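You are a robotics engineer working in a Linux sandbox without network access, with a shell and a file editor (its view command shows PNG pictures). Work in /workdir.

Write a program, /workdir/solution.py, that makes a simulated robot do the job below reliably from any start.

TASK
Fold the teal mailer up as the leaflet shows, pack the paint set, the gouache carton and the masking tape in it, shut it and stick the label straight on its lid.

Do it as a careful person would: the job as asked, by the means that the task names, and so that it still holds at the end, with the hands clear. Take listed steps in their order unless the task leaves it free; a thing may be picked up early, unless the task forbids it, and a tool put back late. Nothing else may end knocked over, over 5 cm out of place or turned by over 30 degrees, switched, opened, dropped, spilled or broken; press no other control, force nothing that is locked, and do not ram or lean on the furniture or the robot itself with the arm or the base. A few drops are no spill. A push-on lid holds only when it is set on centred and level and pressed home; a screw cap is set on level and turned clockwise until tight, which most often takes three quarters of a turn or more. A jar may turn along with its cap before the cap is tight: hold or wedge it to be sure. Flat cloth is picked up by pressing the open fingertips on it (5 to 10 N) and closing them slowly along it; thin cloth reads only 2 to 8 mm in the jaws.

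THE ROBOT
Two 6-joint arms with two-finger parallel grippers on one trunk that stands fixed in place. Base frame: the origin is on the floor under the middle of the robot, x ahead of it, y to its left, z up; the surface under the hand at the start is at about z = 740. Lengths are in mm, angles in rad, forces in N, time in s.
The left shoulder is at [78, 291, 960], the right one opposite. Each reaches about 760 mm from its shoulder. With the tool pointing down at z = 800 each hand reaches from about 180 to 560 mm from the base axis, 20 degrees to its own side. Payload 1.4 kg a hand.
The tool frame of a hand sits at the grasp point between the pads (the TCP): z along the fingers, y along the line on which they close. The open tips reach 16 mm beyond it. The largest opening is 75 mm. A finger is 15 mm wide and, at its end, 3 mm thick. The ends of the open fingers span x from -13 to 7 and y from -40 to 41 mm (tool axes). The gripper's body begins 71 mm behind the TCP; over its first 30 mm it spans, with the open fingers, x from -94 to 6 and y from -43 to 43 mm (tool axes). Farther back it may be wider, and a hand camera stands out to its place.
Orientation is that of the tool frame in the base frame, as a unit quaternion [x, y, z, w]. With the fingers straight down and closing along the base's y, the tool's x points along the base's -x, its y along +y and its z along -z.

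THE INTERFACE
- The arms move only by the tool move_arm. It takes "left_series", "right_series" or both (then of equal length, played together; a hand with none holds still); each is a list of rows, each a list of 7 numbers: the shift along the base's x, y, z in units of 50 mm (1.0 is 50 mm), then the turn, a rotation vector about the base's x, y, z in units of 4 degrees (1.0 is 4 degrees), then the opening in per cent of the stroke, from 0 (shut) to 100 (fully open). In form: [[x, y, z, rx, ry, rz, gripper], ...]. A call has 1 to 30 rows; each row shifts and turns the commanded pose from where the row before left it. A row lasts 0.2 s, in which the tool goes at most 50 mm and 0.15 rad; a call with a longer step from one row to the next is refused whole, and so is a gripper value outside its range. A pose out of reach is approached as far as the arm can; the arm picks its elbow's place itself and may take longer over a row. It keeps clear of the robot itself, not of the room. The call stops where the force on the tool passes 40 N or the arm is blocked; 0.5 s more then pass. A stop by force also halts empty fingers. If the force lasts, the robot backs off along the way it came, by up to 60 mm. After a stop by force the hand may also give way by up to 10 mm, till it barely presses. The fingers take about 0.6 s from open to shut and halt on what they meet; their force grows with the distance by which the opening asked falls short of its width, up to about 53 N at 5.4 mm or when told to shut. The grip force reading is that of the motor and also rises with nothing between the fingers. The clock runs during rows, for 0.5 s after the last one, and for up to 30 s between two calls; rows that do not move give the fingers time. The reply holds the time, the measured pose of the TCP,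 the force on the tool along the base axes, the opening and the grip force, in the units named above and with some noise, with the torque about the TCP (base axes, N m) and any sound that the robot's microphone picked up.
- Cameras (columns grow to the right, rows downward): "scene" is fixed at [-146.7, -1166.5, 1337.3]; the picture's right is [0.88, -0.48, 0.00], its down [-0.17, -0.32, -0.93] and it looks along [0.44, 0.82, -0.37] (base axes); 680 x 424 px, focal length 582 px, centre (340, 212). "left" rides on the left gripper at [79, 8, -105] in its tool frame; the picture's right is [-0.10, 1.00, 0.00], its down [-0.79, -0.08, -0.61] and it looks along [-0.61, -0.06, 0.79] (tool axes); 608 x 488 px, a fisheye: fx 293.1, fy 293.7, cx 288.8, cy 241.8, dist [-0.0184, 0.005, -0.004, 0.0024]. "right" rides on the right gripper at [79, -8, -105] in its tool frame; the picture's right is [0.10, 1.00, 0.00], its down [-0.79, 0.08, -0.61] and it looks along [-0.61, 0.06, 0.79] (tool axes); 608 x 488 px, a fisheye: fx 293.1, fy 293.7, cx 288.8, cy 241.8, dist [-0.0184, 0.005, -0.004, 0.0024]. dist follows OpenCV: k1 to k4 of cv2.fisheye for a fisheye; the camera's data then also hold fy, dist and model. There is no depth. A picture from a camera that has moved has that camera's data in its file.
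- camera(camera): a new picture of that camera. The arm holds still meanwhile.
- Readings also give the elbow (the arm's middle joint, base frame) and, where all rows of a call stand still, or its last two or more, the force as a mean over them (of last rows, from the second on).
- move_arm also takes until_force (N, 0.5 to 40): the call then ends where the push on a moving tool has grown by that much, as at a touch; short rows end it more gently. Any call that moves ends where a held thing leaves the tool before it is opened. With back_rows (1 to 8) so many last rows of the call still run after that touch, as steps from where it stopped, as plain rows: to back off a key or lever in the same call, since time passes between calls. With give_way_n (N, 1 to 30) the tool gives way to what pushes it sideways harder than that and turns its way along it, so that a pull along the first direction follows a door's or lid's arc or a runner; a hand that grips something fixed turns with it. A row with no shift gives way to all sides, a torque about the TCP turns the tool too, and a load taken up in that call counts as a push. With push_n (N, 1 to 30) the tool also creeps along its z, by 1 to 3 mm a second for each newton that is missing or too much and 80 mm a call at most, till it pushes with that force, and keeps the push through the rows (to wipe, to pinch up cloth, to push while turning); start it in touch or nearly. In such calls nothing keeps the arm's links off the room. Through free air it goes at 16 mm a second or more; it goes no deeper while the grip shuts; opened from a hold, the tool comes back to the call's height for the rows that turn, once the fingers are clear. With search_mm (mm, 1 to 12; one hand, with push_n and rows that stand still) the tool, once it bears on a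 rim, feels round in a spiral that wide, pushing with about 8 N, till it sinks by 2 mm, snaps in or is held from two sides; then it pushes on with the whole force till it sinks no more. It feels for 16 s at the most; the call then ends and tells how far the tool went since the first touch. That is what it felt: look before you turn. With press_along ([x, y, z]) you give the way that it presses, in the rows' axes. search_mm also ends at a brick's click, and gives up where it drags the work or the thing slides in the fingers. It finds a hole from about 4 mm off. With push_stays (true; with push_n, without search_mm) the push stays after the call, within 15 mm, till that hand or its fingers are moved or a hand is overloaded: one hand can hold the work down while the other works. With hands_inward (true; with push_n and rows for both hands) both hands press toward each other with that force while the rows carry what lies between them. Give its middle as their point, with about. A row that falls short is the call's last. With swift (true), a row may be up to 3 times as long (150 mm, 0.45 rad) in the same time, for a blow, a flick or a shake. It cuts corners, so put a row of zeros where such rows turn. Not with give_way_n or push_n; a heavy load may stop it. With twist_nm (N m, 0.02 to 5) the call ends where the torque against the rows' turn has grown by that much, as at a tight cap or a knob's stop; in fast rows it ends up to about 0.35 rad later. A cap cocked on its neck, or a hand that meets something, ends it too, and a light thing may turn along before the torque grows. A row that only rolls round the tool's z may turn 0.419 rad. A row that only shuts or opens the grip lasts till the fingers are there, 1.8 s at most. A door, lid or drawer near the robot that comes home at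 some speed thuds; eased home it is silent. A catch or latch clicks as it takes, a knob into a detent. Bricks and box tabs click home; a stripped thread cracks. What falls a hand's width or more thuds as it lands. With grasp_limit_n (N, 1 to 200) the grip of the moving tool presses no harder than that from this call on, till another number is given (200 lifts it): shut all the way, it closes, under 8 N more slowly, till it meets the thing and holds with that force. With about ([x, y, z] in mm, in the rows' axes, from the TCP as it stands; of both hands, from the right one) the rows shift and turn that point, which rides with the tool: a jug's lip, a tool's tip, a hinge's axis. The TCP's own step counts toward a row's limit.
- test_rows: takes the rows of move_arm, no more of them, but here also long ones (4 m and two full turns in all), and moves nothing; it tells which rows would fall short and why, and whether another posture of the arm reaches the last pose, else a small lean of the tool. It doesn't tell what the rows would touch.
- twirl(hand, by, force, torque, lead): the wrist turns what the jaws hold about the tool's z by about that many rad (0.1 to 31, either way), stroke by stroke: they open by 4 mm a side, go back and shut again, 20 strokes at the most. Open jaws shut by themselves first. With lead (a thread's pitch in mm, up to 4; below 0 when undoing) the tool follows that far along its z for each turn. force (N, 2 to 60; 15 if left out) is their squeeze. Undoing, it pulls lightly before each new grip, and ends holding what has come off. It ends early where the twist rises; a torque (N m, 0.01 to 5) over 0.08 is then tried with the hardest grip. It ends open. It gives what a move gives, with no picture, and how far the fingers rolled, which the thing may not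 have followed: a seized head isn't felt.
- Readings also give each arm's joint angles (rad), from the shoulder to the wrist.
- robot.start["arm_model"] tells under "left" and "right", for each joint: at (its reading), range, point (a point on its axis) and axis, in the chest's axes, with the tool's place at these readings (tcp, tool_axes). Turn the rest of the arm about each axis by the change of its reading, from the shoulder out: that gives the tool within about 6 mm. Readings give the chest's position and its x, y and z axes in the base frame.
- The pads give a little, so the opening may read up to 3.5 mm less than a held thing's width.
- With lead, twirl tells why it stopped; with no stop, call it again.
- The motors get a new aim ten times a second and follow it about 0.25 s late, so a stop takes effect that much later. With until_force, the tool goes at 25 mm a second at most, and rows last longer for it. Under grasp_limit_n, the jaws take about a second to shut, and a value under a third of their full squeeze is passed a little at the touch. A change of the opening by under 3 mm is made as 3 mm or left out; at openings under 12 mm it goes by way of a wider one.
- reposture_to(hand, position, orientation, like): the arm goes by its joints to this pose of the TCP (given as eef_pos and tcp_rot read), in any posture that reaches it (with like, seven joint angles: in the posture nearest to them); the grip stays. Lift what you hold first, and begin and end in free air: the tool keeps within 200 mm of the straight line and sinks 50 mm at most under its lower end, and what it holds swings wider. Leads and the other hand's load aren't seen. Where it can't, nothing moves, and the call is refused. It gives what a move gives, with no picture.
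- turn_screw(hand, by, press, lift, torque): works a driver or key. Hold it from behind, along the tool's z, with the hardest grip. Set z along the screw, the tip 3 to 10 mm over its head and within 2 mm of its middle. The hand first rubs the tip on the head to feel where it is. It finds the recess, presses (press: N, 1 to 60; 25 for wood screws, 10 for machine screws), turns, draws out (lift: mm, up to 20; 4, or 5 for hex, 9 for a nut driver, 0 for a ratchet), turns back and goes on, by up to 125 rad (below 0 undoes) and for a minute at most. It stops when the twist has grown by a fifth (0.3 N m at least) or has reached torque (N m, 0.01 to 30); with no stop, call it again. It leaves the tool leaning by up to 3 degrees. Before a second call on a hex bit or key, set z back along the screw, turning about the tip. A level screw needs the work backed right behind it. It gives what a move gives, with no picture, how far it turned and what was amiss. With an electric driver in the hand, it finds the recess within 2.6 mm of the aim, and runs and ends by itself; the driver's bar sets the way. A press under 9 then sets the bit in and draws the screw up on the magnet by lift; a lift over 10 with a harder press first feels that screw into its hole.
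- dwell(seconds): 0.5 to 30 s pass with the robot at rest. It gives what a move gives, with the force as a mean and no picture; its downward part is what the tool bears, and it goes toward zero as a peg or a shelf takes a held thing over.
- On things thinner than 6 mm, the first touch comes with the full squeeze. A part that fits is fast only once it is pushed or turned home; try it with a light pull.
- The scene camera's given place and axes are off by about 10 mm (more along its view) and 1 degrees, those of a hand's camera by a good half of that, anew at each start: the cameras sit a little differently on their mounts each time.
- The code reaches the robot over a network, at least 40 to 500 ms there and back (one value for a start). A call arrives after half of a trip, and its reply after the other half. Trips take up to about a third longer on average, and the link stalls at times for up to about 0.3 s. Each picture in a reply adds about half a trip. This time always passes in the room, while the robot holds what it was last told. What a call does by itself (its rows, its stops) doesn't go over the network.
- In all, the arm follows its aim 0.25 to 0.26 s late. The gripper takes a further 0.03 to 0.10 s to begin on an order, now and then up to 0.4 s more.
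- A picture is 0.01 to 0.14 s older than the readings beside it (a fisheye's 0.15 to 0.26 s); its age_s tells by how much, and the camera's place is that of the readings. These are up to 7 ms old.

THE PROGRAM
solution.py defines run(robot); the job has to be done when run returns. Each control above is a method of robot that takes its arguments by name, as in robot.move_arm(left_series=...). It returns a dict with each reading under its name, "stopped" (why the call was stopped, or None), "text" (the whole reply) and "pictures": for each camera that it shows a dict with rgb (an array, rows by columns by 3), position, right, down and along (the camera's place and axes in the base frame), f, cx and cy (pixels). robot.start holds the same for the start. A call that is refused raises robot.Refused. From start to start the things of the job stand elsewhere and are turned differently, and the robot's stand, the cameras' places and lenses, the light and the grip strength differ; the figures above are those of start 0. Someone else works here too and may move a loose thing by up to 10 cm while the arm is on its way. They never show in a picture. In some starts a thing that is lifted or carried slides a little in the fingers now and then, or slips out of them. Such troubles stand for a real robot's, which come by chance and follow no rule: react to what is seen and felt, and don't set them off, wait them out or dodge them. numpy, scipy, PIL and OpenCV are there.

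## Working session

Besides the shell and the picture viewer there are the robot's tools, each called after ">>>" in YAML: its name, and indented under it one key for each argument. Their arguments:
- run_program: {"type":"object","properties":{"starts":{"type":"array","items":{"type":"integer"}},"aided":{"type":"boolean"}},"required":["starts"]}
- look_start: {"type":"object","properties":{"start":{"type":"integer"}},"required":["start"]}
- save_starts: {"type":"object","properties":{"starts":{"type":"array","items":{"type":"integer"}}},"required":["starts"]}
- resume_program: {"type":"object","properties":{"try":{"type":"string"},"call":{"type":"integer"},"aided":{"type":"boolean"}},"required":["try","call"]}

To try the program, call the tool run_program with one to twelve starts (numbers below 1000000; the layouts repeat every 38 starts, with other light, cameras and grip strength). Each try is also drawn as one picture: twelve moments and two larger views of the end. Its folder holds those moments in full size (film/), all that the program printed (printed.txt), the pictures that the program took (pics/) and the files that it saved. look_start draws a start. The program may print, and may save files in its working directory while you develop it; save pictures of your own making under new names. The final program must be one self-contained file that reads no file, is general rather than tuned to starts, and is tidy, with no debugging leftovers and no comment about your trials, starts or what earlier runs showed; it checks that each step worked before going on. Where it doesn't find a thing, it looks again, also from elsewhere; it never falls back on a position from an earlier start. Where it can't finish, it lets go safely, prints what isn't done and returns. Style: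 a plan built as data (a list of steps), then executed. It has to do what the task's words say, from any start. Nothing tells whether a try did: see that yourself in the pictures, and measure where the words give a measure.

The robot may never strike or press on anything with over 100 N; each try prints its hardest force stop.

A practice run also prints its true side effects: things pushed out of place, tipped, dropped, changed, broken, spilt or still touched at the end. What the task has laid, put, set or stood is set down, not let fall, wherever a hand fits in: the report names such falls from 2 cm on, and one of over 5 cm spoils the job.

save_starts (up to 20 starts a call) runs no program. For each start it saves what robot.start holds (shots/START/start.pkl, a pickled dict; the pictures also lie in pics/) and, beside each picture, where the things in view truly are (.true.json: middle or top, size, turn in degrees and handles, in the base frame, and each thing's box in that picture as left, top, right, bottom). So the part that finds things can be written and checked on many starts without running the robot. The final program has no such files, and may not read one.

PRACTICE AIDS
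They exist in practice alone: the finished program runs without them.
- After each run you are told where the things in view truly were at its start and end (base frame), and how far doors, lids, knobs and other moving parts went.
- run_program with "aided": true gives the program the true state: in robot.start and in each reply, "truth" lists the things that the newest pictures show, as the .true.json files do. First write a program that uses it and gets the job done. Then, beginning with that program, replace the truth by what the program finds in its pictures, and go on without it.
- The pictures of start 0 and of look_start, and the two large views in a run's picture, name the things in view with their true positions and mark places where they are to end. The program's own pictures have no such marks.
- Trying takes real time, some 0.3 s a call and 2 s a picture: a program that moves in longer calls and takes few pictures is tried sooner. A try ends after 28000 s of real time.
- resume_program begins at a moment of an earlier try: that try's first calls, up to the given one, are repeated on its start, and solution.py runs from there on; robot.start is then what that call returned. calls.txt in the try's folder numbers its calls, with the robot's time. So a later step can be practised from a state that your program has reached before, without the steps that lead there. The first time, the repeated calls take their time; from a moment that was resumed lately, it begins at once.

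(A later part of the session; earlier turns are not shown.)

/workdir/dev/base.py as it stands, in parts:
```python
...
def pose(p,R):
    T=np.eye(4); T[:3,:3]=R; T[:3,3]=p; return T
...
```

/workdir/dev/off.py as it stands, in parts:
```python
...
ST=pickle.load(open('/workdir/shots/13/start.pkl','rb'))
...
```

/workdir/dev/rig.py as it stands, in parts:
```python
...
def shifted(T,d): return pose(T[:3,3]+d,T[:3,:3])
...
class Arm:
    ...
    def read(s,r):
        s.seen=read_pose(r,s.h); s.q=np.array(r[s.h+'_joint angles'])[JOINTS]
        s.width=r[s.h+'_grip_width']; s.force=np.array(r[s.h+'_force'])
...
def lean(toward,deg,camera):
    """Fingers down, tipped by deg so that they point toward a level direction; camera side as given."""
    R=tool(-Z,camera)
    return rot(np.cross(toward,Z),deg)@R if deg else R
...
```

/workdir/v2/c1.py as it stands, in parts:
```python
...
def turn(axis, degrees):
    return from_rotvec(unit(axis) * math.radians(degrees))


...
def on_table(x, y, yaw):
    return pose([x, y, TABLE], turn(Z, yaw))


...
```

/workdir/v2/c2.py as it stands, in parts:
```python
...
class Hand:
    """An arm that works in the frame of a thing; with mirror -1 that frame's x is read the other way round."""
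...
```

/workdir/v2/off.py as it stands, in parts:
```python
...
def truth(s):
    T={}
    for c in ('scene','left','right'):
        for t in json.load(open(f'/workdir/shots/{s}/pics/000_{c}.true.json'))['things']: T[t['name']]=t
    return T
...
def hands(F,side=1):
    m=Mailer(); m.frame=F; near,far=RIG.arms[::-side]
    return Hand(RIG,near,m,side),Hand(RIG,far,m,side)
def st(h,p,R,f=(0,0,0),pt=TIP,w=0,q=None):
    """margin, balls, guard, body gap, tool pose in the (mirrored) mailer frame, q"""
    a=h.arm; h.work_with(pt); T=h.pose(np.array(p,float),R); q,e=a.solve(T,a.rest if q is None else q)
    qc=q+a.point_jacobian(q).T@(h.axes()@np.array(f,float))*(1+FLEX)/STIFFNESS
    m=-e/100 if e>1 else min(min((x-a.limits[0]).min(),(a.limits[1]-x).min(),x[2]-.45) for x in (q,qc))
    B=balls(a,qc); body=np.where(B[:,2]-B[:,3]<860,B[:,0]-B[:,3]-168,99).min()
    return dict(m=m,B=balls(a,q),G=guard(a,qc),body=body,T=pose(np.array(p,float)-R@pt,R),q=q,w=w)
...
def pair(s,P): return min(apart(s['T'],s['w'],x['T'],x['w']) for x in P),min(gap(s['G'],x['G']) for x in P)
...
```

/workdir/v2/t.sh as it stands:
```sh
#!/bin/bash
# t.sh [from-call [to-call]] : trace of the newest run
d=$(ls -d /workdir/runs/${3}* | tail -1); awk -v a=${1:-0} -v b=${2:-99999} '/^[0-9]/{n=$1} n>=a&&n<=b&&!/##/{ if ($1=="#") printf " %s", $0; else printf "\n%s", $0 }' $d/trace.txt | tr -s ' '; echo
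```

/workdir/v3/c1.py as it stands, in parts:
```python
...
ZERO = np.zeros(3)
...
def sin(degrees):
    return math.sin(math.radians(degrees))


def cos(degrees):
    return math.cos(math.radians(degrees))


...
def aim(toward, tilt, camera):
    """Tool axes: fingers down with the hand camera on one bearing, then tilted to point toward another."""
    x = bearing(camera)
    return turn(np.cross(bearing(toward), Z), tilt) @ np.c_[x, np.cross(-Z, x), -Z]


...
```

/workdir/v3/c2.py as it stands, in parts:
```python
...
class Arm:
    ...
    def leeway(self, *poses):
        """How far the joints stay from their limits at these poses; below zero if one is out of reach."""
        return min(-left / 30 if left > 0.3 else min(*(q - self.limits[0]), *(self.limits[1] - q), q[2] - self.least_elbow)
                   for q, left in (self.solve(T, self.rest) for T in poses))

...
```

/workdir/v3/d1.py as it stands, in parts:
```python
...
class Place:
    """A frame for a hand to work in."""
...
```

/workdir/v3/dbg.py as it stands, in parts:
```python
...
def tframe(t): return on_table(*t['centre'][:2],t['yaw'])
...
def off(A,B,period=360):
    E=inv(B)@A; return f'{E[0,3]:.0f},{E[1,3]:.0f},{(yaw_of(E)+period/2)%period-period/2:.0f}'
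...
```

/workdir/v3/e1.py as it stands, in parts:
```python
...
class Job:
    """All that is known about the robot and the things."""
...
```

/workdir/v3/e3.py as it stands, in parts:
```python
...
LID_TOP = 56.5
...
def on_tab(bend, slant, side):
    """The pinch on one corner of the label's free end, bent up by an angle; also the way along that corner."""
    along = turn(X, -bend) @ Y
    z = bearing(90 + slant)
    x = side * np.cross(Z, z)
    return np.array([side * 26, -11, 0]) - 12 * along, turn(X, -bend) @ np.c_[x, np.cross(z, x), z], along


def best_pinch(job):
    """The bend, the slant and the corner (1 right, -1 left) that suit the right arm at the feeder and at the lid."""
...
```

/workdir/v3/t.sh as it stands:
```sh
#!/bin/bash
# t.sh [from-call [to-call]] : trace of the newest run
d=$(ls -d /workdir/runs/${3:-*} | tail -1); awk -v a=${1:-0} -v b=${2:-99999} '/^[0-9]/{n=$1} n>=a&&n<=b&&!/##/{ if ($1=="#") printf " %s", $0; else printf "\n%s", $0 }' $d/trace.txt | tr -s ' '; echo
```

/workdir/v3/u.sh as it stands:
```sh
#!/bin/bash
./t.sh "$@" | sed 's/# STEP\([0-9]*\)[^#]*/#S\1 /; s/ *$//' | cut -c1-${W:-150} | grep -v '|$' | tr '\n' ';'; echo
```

```bash
cd /workdir/v3 && for s in 64 41 2 15 27; do sed -n '/STEP4 /,/STEP5 /p' ../runs/150_start$s/trace.txt | grep -v "STEP\|ACT" | sed 's/ w[0-9]* |//; s/^[0-9]* //' | head -14 | tr -s ' \n' ' ;' | cut -c1-620; echo; done; echo; sed -n '/STEP5 /,/STOP/p' ../runs/150_start15/trace.txt | cut -c1-130; sed -n '/STEP9 /,/STOP/p' ../runs/150_start48/trace.txt | cut -c1-130|tail -22
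```

```text
 # SEE 0,-1,-0;L -27,40,34 e-1,-1,1 ;L -26,18,15 e0,0,1 ;L -23,17,11 e3,-1,8 f-0,-5,-25 @=(397,-12,741,-1,0);R -27,-124,41 e-1,2,1 ;R -28,-120,11 e-2,1,1 ;R -28,-109,4 e-2,2,4 f0,12,-3 ;R -27,-111,4 e-1,-0,-1 f0,12,1 fr=5;R -27,-112,6 e-1,-1,-4 f0,12,0 fr=8;R -27,-110,13 e-1,-1,-3 f0,13,1 fr=14;R -28,-109,18 e-2,-1,-3 f0,13,0 fr=20;R -15,-29,40 e11,76,15 f0,13,-0 fr=7;R -17,-80,40 e-1,-0,-0 ;R -20,-56,46 e-2,-0,-1 ;

 # SEE 1,-1,-0;L -26,41,36 e0,0,2 ;L -25,18,16 e1,-0,2 ;L -25,17,7 e1,-1,4 f-0,-5,-25 @=(396,-19,741,1,0);R -27,-125,40 e-1,1,0 ;R -26,-122,10 e0,-1,-0 ;R -27,-109,3 e-1,2,3 f0,12,-3 ;R -26,-111,4 e0,-0,-1 f0,12,1 fr=5;R -26,-111,7 e-0,-1,-4 f0,12,0 fr=8;R -26,-110,12 e0,-1,-3 f0,13,0 fr=13;R -26,-108,20 e0,-1,-0 f0,13,0 fr=22;R -26,-107,22 e-0,-2,-3 f0,13,-1 fr=25;R -20,-32,39 e6,74,14 f0,13,-0 fr=8;R -20,-83,38 e-0,-2,-1 ;

 # SEE 1,-1,0;L -24,40,33 e2,-1,-0 ;L -24,18,15 e2,-0,1 ;L -23,16,8 e3,-2,5 f0,-5,-25 @=(388,5,741,0,0);R -26,-125,40 e0,1,1 ;R -26,-121,11 e0,0,1 ;R -27,-110,2 e-1,1,2 f0,12,-3 ;R -26,-111,5 e-0,-0,-0 f0,12,1 fr=6;R -26,-111,6 e-0,-1,-4 f0,12,-0 fr=8;R -27,-110,11 e-1,-1,-5 f0,12,-0 fr=13;R -27,-109,15 e-1,-2,-5 f0,13,0 fr=18;R -17,-24,44 e9,81,19 f0,13,-0 fr=4;R -16,-76,43 e0,-2,-1 ;R -16,-54,48 e1,-2,-1 ;

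 # SEE -0,-1,0;L -26,42,33 e-0,1,0 ;L -26,18,15 e0,-0,1 ;L -20,17,10 e6,-1,7 f0,-5,-25 @=(389,-21,741,0,0);R -28,-125,38 e-2,0,-1 ;R -26,-122,9 e-0,-1,-1 ;R -27,-112,3 e-1,-1,3 f0,12,-3 ;R -27,-111,3 e-1,-0,-2 f0,12,1 fr=5;R -26,-111,7 e-0,-0,-3 f0,12,1 fr=9;R -27,-110,10 e-1,-1,-5 f0,13,1 fr=13;R -27,-108,18 e-1,-1,-3 f0,13,1 fr=20;R -27,-107,22 e-1,-1,-3 f0,13,-0 fr=25;R -28,-157,20 e-2,-1,-2 fr=7;R -26,-121,11 e0,-0,-1 ;

 # SEE 3,-1,-1;L -27,40,33 e-1,-1,-1 ;L -26,16,14 e-0,-2,0 ;L -25,15,10 e1,-3,7 f0,-5,-25 @=(391,-14,741,2,0);R -29,-126,37 e-3,0,-3 ;R -27,-121,10 e-1,-0,-0 ;R -28,-109,3 e-2,2,3 f0,12,-3 ;R -27,-112,2 e-1,-1,-3 f0,12,1 fr=4;R -26,-110,8 e-0,-0,-2 f0,12,1 fr=9;R -27,-110,12 e-1,-0,-3 f0,13,0 fr=14;R -27,-109,15 e-1,-2,-5 f0,13,0 fr=17;R -27,-105,26 e-1,1,1 f0,13,-0 fr=29;R -28,-156,25 e-2,-1,-1 fr=9;R -28,-121,11 e-2,-0,-1 ;


   # STEP5 raise the back wall FEr=-42 fr=89 FEl=-42 @=(389,-21,741,0,0)
   # SEE -0,1,0
   # ACT 5 raise_back
146 R -8,-27,42 e-2,-0,-1 w0 | 
147 R 0,-20,13 e0,1,-1 w0 | 
148 R 0,-20,13 e0,1,10 f0,2,-20 w0 | 
149 L 2,285,39 e2,0,-0 w45 | 
150 L 3,279,10 e3,1,-0 w45 | 
151 L 1,270,6 e1,2,6 f-0,-8,-3 w45 | 
152 L -1,267,20 e-1,0,-1 f-0,-9,-0 w45 | ba=3 li=4
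153 L -1,264,40 e-1,1,-0 f-0,-8,-1 w45 | ba=5 li=7 fl=2
154 L -1,259,58 e-1,2,-2 f-0,-8,-2 w45 | ba=7 li=11 fl=4
155 L -1,251,79 e-1,2,-0 f-0,-8,-2 w45 | ba=10 li=15 fl=6
156 L -1,240,97 e-1,1,0 f-0,-8,-3 w45 | ba=9 li=23
157 L -2,240,97 e0,0,0 w45 | ba=0 li=5 fl=0 @=(389,-21,742,0,0) STOP stopped in row 4 (right hand): the force on the tool passed i
   # STEP9 raise and roll the right wall Wl=1 fl=-2 li=-25 BEr=91 BEl=99 ba=58 Ol=1 Or=1 fr=85 FEl=92 FEr=92 @=(406,144,741,-90,0)
   # SEE 2,3,0 fl=2/-2
   # ACT 9 roll_wall 1
   # SEE 1,2,1
250 L -94,26,77 e0,1,-2 w46 | 
251 L -96,36,27 e-2,-2,-3 w46 | 
252 L -90,43,32 e-0,5,1 w13 !BEl | BEl=96
253 L -89,26,15 e1,0,-1 f0,0,-14 w3 !BEl | BEl=90 ba=92 @=(407,144,741,-89,0)
254 L -91,25,16 e-1,-1,-1 f0,0,-4 w3 !BEl | 
   # SEE 2,1,0 t1.3
256 L -91,25,16 e-0,-1,-0 f0,0,-3 w3 !BEl | 
257 L -92,22,14 e-1,-3,-2 f0,0,-3 w14 | ba=76
258 L -93,20,8 e-3,-5,2 f0,0,-4 w14 !BEl | Ol=0
   # SEE 2,2,0 t1.4
260 L -93,24,13 e-3,-1,-1 w14 !BEl | 
261 L -92,26,14 e-2,1,-1 w14 !BEl | 
262 L -92,26,15 e-2,1,0 w2 !BEl | @=(407,143,742,-89,0)
263 L -87,27,9 e3,2,1 f0,0,-22 w2 !BEl | ba=86
   # SEE 1,2,-0
265 L -92,26,11 e-0,2,3 f0,0,-5 w2 !BEl | Ol=4 @=(407,143,749,-89,4)
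266 R 235,-13,32 e1,1,2 w0 | 
267 R 231,-9,25 e0,0,0 w0 | @=(408,143,749,-89,4) STOP stopped in row 3 (right hand): the force on the tool passed its limit at 40
```

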